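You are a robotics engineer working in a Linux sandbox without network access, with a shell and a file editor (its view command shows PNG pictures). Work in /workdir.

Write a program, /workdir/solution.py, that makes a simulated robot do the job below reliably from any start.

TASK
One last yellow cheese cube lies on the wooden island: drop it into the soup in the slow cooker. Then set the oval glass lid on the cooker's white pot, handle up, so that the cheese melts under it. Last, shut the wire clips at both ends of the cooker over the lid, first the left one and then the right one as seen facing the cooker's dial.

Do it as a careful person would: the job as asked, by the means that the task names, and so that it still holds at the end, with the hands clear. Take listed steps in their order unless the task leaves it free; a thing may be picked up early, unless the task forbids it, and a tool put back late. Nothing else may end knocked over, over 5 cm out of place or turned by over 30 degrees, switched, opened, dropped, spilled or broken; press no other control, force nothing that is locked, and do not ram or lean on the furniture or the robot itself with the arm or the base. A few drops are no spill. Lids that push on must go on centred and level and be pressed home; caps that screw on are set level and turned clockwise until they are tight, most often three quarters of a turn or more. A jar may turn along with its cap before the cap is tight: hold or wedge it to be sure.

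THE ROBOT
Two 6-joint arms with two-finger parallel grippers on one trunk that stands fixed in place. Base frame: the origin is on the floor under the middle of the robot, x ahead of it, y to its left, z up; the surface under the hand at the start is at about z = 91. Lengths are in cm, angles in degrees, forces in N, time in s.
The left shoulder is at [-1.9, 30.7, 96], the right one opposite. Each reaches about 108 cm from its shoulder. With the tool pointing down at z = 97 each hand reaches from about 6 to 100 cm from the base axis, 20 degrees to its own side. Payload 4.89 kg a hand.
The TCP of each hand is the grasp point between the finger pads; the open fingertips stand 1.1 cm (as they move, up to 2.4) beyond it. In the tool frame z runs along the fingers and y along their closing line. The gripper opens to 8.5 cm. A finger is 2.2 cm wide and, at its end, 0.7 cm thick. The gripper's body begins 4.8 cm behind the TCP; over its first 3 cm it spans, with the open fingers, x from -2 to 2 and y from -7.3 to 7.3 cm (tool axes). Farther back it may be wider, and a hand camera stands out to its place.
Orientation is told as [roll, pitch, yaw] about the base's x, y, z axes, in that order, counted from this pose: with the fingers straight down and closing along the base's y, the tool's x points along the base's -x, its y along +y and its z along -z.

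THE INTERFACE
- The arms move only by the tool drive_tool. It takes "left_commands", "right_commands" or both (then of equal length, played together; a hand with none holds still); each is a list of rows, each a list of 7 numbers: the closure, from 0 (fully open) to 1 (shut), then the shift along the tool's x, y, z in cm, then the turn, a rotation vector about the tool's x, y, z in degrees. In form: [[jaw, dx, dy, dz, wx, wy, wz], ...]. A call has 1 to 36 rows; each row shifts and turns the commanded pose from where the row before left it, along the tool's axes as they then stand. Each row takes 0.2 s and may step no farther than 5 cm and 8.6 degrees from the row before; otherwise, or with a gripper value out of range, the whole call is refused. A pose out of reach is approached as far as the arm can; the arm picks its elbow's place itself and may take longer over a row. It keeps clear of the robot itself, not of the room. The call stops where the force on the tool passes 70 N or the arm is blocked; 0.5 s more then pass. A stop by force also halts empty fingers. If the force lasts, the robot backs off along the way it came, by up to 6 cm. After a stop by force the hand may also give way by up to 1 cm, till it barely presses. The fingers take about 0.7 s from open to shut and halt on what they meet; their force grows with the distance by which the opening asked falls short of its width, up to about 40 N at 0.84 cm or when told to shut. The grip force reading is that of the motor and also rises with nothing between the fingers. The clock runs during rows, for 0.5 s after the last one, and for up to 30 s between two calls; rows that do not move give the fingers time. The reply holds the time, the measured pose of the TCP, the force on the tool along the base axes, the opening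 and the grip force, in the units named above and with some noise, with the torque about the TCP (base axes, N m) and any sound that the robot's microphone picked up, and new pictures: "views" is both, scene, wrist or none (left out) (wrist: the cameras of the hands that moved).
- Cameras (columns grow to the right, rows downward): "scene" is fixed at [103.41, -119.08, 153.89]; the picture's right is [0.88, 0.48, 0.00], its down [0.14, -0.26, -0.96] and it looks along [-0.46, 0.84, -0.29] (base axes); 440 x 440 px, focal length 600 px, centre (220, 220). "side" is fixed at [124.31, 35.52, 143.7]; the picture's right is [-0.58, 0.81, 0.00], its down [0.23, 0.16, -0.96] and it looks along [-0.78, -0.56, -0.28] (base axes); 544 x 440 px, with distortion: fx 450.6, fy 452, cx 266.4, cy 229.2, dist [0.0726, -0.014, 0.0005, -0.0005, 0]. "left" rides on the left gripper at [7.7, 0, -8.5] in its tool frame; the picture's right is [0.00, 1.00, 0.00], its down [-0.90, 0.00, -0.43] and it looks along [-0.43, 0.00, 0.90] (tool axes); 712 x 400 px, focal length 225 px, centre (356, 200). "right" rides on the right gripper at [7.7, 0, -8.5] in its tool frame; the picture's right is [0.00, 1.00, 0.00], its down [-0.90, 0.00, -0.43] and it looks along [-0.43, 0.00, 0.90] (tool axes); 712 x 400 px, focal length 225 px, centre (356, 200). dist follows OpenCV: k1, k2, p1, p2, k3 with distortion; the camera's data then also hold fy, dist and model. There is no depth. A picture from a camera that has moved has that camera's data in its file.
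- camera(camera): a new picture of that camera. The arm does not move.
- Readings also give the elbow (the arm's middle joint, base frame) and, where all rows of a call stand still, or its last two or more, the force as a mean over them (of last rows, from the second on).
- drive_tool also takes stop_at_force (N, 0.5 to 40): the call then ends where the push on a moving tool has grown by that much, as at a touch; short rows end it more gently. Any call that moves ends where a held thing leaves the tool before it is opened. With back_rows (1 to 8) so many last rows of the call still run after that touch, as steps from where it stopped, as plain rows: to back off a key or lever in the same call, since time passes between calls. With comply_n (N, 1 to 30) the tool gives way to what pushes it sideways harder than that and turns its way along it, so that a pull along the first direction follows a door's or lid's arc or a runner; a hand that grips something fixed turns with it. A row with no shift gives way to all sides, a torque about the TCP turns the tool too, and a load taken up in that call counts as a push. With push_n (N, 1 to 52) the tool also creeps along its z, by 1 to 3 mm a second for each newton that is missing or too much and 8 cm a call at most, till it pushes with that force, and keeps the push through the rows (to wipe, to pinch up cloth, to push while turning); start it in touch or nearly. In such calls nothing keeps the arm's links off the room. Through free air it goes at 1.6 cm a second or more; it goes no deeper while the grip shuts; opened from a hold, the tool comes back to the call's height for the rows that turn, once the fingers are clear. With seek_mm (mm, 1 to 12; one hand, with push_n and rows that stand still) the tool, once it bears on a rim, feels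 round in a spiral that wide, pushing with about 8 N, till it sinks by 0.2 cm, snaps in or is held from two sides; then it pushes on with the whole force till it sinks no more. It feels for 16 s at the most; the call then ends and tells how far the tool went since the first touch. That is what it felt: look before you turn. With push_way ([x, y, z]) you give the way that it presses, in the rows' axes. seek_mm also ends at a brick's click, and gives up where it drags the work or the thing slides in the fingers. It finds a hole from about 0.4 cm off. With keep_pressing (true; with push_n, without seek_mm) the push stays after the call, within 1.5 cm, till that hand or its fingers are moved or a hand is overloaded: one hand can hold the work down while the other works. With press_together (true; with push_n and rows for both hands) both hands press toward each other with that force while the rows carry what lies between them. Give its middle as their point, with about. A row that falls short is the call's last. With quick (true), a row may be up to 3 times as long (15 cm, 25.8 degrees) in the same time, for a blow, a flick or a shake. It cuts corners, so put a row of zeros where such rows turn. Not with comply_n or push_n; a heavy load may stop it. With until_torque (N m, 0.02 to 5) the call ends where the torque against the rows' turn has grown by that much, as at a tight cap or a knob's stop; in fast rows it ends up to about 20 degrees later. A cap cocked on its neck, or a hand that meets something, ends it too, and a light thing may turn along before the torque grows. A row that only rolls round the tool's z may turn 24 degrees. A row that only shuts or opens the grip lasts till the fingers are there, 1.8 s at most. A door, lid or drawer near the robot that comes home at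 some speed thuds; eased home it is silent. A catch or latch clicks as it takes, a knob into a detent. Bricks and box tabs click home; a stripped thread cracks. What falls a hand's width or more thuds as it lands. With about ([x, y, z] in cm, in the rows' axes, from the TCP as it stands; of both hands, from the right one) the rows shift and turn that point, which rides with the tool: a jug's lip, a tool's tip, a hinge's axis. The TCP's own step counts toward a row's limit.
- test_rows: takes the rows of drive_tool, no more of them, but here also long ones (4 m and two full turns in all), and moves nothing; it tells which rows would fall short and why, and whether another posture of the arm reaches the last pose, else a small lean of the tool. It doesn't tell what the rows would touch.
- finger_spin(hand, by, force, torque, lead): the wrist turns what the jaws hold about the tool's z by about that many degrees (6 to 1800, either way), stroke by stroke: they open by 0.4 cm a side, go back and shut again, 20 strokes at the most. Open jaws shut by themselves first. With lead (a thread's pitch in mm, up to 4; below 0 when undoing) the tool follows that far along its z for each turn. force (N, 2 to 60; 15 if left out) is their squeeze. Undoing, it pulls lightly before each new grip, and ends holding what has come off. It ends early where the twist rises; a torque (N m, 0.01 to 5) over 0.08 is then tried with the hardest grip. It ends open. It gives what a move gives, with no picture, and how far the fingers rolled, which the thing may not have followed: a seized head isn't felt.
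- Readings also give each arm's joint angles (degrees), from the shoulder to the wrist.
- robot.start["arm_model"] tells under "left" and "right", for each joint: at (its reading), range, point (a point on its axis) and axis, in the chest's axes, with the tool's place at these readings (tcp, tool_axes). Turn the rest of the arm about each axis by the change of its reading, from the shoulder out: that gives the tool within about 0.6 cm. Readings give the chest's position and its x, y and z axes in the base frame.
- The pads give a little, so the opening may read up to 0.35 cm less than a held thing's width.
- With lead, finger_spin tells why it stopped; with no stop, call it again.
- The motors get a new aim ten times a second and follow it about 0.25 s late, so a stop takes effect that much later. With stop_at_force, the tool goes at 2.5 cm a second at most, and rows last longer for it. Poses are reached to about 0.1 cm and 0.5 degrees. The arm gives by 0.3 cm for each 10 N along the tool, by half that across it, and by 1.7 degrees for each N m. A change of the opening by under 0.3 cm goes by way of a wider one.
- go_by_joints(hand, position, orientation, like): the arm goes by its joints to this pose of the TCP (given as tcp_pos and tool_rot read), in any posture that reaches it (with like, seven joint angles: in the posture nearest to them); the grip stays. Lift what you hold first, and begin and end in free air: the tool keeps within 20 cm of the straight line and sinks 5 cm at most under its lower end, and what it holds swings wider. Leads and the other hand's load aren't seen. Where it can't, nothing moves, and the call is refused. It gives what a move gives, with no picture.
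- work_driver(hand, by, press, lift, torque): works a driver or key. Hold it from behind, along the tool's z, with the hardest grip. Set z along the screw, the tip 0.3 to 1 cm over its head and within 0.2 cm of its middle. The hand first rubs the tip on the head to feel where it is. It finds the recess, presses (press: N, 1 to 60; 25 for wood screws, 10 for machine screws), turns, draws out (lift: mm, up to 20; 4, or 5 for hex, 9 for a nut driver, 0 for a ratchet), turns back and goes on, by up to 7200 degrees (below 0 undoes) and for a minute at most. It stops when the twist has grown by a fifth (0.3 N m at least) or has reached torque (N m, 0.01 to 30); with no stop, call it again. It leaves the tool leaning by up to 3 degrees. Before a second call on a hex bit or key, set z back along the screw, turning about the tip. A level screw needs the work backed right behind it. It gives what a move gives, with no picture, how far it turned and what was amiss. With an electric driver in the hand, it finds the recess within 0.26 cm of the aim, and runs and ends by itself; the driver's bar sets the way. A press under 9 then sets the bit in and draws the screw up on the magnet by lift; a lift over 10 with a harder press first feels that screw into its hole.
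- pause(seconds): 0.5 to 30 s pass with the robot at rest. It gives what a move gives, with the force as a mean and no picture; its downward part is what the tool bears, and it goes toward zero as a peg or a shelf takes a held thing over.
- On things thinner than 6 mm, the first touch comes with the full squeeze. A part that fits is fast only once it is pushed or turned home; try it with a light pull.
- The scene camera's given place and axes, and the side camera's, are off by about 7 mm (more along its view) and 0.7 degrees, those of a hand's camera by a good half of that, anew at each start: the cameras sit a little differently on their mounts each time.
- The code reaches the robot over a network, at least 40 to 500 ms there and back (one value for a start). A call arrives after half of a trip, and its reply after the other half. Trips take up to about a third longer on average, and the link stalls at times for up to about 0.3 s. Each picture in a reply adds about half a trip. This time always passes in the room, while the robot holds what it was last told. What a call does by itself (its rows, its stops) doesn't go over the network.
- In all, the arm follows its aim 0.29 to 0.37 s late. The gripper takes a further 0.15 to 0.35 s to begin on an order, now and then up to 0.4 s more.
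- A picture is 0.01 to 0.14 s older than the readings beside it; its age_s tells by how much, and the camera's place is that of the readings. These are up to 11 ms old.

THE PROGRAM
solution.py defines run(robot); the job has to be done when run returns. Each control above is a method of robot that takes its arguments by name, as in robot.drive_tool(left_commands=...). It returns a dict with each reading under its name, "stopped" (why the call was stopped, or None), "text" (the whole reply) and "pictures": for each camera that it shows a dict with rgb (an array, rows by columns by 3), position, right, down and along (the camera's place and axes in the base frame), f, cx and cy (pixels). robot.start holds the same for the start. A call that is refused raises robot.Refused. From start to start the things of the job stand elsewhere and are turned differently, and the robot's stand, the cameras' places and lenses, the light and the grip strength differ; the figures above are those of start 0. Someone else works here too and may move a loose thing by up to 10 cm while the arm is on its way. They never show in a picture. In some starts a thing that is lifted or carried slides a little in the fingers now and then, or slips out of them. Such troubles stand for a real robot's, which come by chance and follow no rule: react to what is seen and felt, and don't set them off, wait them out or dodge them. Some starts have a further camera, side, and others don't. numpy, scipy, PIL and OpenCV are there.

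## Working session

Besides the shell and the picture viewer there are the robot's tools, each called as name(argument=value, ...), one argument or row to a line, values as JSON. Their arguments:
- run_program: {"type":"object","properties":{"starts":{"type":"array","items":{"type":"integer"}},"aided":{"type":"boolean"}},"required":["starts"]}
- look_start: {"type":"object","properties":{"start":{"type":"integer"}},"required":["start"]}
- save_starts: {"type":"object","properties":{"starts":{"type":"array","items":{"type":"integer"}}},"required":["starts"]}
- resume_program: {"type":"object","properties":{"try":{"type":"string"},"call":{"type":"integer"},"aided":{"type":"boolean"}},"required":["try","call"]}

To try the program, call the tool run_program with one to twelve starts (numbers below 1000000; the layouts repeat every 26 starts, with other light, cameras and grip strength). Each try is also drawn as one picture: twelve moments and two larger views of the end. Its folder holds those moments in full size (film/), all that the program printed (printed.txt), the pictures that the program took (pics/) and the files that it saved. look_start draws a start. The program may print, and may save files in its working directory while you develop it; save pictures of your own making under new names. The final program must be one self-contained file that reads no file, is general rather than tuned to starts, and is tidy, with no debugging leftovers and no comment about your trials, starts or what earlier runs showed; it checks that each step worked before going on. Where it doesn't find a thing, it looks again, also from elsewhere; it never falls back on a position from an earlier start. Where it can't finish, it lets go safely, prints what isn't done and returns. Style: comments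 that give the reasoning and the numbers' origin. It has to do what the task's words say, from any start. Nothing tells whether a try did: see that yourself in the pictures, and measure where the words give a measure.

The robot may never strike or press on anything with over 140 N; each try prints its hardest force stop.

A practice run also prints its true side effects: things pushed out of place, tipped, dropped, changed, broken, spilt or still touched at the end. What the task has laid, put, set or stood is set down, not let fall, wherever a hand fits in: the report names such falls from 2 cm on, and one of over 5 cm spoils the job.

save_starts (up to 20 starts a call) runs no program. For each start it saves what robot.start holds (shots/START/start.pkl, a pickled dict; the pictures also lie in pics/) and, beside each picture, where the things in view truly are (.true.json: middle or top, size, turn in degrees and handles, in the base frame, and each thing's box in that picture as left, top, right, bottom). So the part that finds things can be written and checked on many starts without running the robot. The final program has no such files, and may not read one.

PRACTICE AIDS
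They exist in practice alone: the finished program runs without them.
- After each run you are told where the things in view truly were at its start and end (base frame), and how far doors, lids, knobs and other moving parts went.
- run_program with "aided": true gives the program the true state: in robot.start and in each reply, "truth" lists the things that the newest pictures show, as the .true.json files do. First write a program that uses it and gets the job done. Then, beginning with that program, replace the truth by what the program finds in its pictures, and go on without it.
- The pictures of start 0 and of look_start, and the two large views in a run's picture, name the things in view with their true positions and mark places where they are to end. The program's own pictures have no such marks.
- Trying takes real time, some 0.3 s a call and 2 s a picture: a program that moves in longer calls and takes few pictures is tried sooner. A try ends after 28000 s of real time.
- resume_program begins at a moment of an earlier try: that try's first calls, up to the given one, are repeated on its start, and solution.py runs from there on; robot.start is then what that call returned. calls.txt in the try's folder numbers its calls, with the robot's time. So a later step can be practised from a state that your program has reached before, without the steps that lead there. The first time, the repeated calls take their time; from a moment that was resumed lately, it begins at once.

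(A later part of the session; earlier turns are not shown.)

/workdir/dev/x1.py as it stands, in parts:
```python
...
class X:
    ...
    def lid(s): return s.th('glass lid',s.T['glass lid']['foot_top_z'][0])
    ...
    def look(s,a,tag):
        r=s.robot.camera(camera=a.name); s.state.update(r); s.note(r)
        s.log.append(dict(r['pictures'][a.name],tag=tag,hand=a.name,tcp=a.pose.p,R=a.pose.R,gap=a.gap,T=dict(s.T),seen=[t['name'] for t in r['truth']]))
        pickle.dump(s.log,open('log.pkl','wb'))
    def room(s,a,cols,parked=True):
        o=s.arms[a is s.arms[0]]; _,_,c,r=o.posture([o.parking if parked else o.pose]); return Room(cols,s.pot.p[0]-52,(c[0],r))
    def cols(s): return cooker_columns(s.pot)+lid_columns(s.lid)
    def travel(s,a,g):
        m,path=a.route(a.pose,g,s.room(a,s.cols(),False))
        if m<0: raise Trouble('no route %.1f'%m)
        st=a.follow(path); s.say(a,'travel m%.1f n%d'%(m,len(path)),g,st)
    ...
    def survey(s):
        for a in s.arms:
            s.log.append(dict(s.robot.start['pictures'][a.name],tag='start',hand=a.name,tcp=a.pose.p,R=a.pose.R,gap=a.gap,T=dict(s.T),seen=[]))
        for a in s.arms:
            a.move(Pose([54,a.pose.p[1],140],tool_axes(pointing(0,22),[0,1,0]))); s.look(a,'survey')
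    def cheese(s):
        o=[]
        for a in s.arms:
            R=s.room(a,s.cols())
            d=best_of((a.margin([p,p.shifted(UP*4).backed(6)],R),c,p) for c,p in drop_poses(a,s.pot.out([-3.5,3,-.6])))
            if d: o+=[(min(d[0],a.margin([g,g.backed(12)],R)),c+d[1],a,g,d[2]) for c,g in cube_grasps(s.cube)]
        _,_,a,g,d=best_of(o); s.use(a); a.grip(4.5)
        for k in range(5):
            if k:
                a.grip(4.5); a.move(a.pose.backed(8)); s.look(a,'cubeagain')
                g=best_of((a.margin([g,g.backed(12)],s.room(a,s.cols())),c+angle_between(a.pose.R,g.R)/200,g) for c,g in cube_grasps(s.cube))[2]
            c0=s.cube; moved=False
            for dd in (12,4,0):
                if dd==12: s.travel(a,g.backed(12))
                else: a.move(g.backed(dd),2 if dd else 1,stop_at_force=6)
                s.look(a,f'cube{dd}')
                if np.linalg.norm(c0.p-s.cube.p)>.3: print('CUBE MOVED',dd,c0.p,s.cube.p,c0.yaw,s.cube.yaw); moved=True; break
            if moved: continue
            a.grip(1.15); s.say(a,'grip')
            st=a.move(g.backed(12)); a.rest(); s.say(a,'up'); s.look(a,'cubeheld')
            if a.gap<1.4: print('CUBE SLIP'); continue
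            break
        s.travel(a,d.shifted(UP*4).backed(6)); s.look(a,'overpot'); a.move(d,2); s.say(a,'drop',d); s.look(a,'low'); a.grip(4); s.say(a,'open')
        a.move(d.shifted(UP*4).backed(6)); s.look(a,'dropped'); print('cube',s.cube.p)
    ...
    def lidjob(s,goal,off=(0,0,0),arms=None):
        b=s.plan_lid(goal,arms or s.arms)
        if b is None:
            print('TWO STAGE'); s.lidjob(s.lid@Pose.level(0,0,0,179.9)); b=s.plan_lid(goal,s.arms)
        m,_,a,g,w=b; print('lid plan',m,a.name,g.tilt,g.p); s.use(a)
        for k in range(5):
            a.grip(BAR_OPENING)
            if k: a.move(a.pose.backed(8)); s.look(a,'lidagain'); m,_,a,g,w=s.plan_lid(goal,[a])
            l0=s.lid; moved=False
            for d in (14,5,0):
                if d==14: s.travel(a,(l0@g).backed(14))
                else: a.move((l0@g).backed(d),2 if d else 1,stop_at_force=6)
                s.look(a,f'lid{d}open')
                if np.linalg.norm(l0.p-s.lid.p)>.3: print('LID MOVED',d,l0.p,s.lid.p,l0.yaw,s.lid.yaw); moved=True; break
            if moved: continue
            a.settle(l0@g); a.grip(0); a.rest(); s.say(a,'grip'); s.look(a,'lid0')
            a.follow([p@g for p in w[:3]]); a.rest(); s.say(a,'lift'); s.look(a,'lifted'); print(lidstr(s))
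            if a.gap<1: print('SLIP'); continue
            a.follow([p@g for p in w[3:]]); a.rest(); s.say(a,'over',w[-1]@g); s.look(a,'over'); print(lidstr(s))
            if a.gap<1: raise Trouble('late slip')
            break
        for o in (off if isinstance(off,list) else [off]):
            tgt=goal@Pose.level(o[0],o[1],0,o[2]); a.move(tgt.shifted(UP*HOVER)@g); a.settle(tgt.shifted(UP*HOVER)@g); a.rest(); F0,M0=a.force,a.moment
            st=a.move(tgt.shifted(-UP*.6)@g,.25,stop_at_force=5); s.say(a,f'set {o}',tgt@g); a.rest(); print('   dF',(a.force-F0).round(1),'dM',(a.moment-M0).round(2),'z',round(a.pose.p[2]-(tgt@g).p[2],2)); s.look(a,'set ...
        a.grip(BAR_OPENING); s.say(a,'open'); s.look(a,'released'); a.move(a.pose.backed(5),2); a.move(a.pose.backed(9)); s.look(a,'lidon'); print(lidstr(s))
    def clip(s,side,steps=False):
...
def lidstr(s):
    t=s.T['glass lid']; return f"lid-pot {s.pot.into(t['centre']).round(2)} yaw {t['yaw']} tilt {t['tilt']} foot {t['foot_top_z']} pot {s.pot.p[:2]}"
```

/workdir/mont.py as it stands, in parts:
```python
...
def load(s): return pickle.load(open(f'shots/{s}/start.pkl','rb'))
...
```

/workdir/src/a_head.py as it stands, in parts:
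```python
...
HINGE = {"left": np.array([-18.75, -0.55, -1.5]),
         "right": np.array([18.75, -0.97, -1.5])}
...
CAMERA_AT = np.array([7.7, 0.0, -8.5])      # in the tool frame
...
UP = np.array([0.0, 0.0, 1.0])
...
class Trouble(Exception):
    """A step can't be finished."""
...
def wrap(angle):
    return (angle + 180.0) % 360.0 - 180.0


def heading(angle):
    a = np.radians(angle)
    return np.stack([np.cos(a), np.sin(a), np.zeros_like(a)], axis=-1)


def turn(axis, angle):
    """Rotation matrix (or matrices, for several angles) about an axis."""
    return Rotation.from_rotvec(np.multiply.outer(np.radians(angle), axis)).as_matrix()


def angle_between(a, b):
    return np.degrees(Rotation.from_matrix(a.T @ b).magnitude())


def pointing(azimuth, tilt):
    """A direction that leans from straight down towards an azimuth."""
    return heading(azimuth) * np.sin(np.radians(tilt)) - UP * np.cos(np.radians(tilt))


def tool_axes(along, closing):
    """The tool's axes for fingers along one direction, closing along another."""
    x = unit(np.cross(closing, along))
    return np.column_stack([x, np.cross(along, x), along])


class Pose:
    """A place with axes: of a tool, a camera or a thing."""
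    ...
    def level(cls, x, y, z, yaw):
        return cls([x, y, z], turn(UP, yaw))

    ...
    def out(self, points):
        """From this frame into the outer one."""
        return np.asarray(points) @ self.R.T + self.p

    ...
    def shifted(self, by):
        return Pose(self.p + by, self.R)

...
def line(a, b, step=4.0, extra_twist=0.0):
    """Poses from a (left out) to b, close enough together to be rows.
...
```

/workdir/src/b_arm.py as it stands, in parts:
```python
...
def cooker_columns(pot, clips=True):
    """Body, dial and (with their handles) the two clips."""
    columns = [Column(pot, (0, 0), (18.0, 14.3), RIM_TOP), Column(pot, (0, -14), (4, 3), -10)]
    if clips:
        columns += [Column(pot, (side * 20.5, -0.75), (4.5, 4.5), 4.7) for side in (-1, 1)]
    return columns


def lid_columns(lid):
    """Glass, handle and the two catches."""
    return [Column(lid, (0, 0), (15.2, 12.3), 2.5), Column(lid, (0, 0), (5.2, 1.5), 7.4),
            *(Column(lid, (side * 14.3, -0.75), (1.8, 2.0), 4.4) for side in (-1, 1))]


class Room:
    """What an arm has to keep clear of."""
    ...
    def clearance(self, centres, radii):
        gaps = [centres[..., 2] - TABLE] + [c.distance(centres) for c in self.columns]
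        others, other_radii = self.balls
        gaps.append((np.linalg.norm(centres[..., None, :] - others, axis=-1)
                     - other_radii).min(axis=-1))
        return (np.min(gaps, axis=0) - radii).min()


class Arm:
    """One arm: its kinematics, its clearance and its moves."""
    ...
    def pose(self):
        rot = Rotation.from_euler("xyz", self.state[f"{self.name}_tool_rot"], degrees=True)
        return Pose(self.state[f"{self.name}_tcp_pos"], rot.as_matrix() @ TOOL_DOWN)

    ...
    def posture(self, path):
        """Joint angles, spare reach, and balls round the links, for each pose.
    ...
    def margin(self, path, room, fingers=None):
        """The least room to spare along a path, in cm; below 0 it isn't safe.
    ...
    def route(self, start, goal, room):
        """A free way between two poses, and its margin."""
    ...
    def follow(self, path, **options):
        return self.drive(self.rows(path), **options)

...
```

View /workdir/v/b.png

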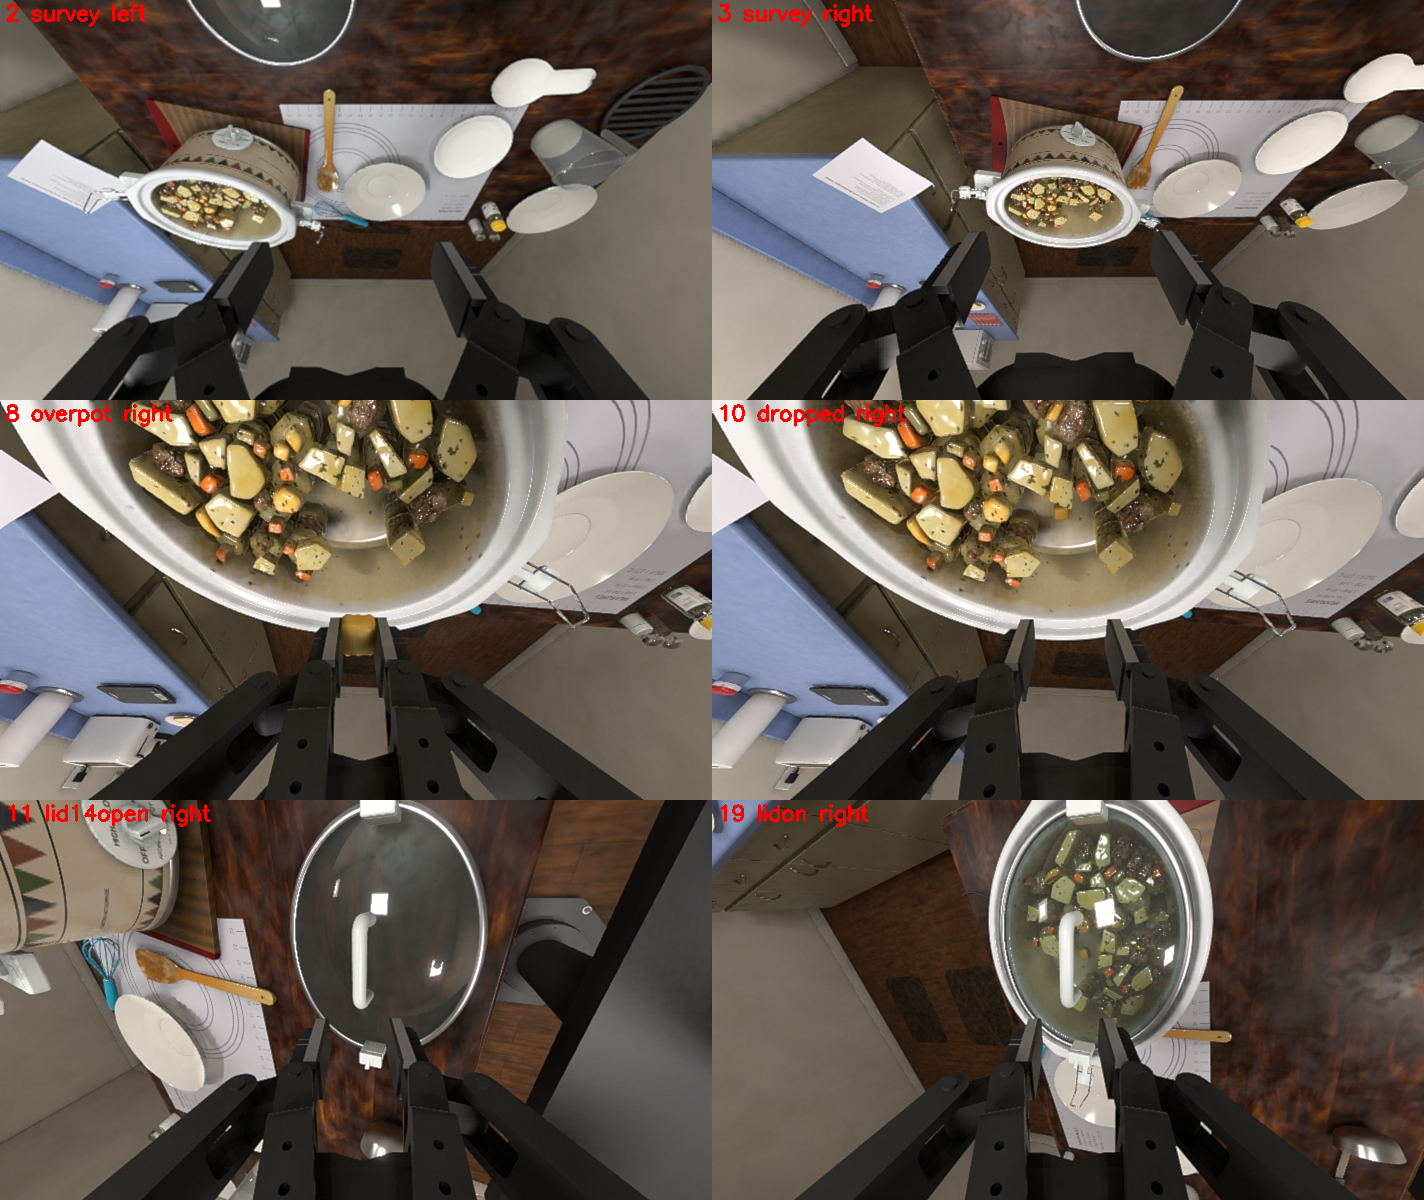

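View /workdir/v/a.png

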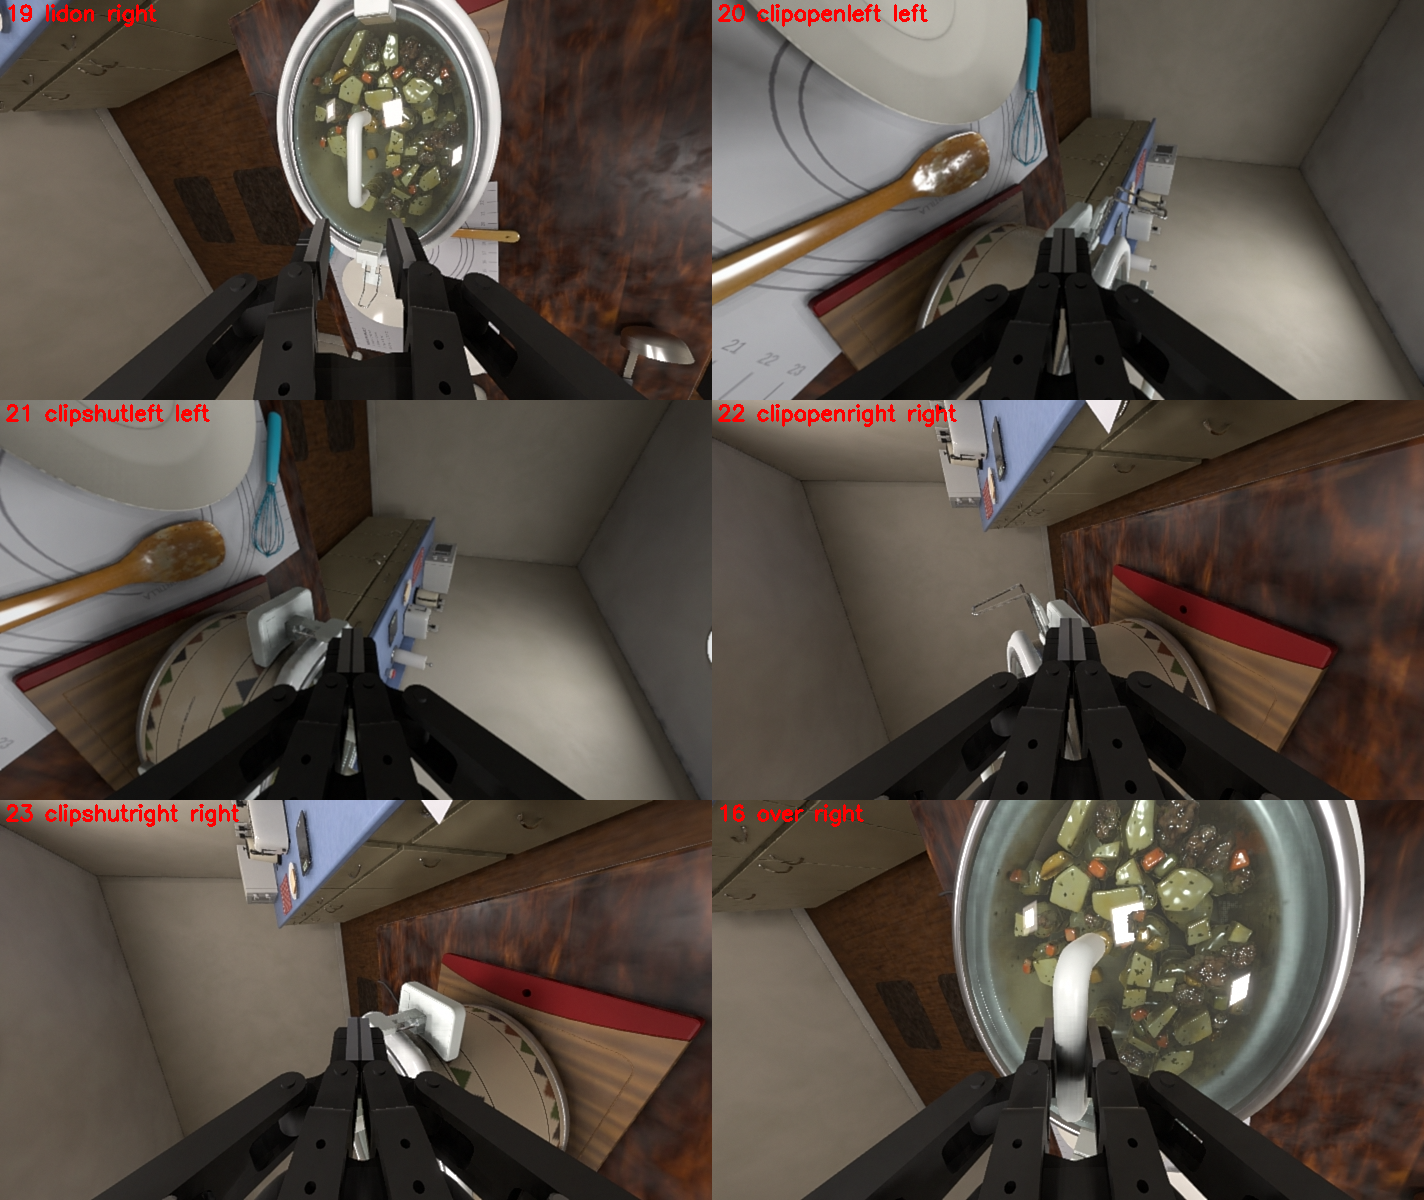

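```bash
cd /workdir && cat > dev/dbg1.py <<'EOF'
import pickle,sys
exec(open('src/a_head.py').read()); exec(open('src/b_arm.py').read()); exec(open('src/d_plan.py').read())
class R: pass
r=R(); r.start=pickle.load(open('shots/24/start.pkl','rb'))
L=pickle.load(open('runs/011_start24/log.pkl','rb')); p=L[-1]
st=dict(r.start); a=Arm(r,'right',st); o=Arm(r,'left',st); st['right_finger_gap']=3.2
pot=Pose.level(80,-30,111.8,-104)
s=Pose(p['tcp'],p['R'])
_,_,c,rr=o.posture([o.parking]); room=Room(cooker_columns(pot)+lid_columns(pot),28,(c[0],rr))
print(a.posture([s,a.parking])[:2], a.margin([s],room,3.2), a.margin([a.parking],room,3.2))
for rise,back in itertools.product((0,8,16),(0,12)):
    A,B=(pose.shifted([-back*(pose.p[0]>55),0,max(0,min(rise,135-pose.p[2]))]) for pose in (s,a.parking))
    for tw in (0,360,-360):
        path=line(s,A)[:-1]+[A]+line(A,B,extra_twist=tw)+line(B,a.parking)
        j,sp,c,r_=a.posture([s]+path); print(rise,back,tw,j.min(0).round(),j.max(0).round(),sp.min().round(1),round(room.clearance(c,r_),1),round(a.margin([s]+path,room,3.2),1))
print(a.limits)
EOF
python3 dev/dbg1.py
```

```text
(array([[ 5.25035673e-02,  4.33274642e+01,  3.71003243e+00,
         5.69740452e+01,  9.23170747e+01, -7.64400239e+01],
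       [-2.77678986e+00, -2.53336444e+01,  6.60316546e+01,
         4.30258199e+01,  1.29943574e+02, -3.62284645e+00]]), array([0.04274594, 4.53791865])) -0.957254055660357 3.5379186466891337
0 0 0 [ -3. -25.   4.  43.  92. -76.] [  0.  43.  66.  67. 130.  -4.] 0.0 17.0 -1.0
0 0 360 [ -3. -25.   4.  43.  92. -76.] [  0.  43.  66.  67. 130. 356.] 0.0 17.0 -61.8
0 0 -360 [  -3.  -25.    4.   43.   92. -364.] [  0.  43.  66.  67. 130. -76.] 0.0 17.0 -64.2
0 12 0 [ -3. -25.   4.  43.  92. -76.] [  0.  43.  66.  75. 130.  -4.] 0.0 17.0 -1.0
0 12 360 [ -3. -25.   4.  43.  92. -76.] [  0.  43.  66.  75. 130. 356.] 0.0 17.0 -61.8
0 12 -360 [  -3.  -25.    4.   43.   92. -364.] [  0.  43.  66.  75. 130. -76.] 0.0 17.0 -64.2
8 0 0 [ -3. -25.   0.  43.  92. -76.] [  0.  43.  66.  61. 130.  -4.] -2.4 17.0 -3.4
8 0 360 [ -3. -25.   0.  43.  92. -76.] [  0.  43.  66.  61. 130. 356.] -2.4 17.0 -61.8
8 0 -360 [  -3.  -25.    0.   43.   92. -364.] [  0.  43.  66.  61. 130. -76.] -2.4 17.0 -64.2
8 12 0 [ -3. -25.   4.  43.  92. -76.] [  0.  43.  66.  69. 130.  -4.] 0.0 17.0 -1.0
8 12 360 [ -3. -25.   4.  43.  92. -76.] [  0.  43.  66.  69. 130. 356.] 0.0 17.0 -61.8
8 12 -360 [  -3.  -25.    4.   43.   92. -364.] [  0.  43.  66.  69. 130. -76.] 0.0 17.0 -64.2
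16 0 0 [ -3. -25.   0.  43.  92. -76.] [  0.  43.  66.  61. 130.  -4.] -2.4 17.0 -3.4
16 0 360 [ -3. -25.   0.  43.  92. -76.] [  0.  43.  66.  61. 130. 356.] -2.4 17.0 -61.8
16 0 -360 [  -3.  -25.    0.   43.   92. -364.] [  0.  43.  66.  61. 130. -76.] -2.4 17.0 -64.2
16 12 0 [ -3. -25.   4.  43.  92. -76.] [  0.  43.  66.  69. 130.  -4.] 0.0 17.0 -1.0
16 12 360 [ -3. -25.   4.  43.  92. -76.] [  0.  43.  66.  69. 130. 356.] 0.0 17.0 -61.8
16 12 -360 [  -3.  -25.    4.   43.   92. -364.] [  0.  43.  66.  69. 130. -76.] 0.0 17.0 -64.2
[[-170.  170.]
 [ -95.  112.]
 [   2.  164.]
 [ -66.  273.]
 [-170.  170.]
 [-175.  175.]]
```

```bash
cd /workdir && python3 - <<'EOF'
s=open('dev/x1.py').read()
s=s.replace("""        if m<0: raise Trouble('no route %.1f'%m)""","""        if m<-1.2: raise Trouble('no route %.1f'%m)""")
s=s.replace("pointing(0,22),[0,1,0]))); s.look(a,'survey')","pointing(0,32),[0,1,0]))); s.look(a,'survey')")
s=s.replace("Pose([54,a.pose.p[1],140]","Pose([52,a.pose.p[1],140]")
s=s.replace("""    def cheese(s):""","""    def view(s,a,target,dist,tag,zen=35,az0=None):
        R=s.room(a,s.cols(),False); o=[]
        for z,az,roll in itertools.product((20,35,45,55),range(-120,121,20),(0,45,-45,90,-90,135,-135,165,-165)):
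            axes=tool_axes(pointing(az,z),heading(az+90))@turn(UP,roll)@turn([0,1,0],8)
            p=Pose(target-dist*pointing(az,z)-axes@CAMERA_AT,axes)
            c=abs(z-zen)/20+angle_between(a.pose.R,axes)/200+np.linalg.norm(p.p-a.pose.p)/80+(0 if az0 is None else abs(wrap(az-az0))/40)
            o.append((c,p))
        o.sort(key=lambda t:t[0])
        for c,p in o:
            if a.margin([p],R,a.gap)<2: continue
            m,path=a.route(a.pose,p,R)
            if m>=min(1,a.margin([a.pose],R,a.gap)-.3):
                a.follow(path); s.look(a,tag); print('view',tag,round(c,2),round(m,1),p.p.round(),p.R[:,2].round(2)); return True
        print('NO VIEW',tag)
    def cheese(s):
        for a in s.arms: s.view(a,s.pot.p,40,'potview',35,-35*a.side)""")
s=s.replace("""            if a.gap<1: raise Trouble('late slip')
""","""            if a.gap<1: raise Trouble('late slip')
            ob=s.arms[a is s.arms[0]]; s.view(ob,s.lid.out([0,0,1]),40,'observe',40,-70*ob.side)
""")
s=s.replace("""s.look(a,'set'); print""","""s.look(a,'set'); s.look(ob,'obset'); print""")
s=s.replace("""s.look(a,'lidon'); print(lidstr(s))""","""s.look(a,'lidon'); s.look(ob,'oblidon'); print(lidstr(s))""")
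open('dev/x1.py','w').write(s)
EOF
cat > dev/r1.py <<'EOF'
def run(robot):
    x=X(robot); x.survey(); x.cheese(); x.lidjob(x.pot)
    for side in ('left','right'):
        x.clip(side)
        a=min(x.arms,key=lambda a:np.linalg.norm(a.pose.p-x.pot.p))
        x.view(a,x.pot.out(HINGE[side]+[0,0,3]),24,'clipview'+side,45,-14)
        x.view(a,x.pot.p,42,'potend'+side,30,-14)
    for a in x.arms: x.travel(a,a.parking)
EOF
cat src/a_head.py src/b_arm.py src/d_plan.py dev/x1.py dev/r1.py > solution.py
```

```text
(no output)
```

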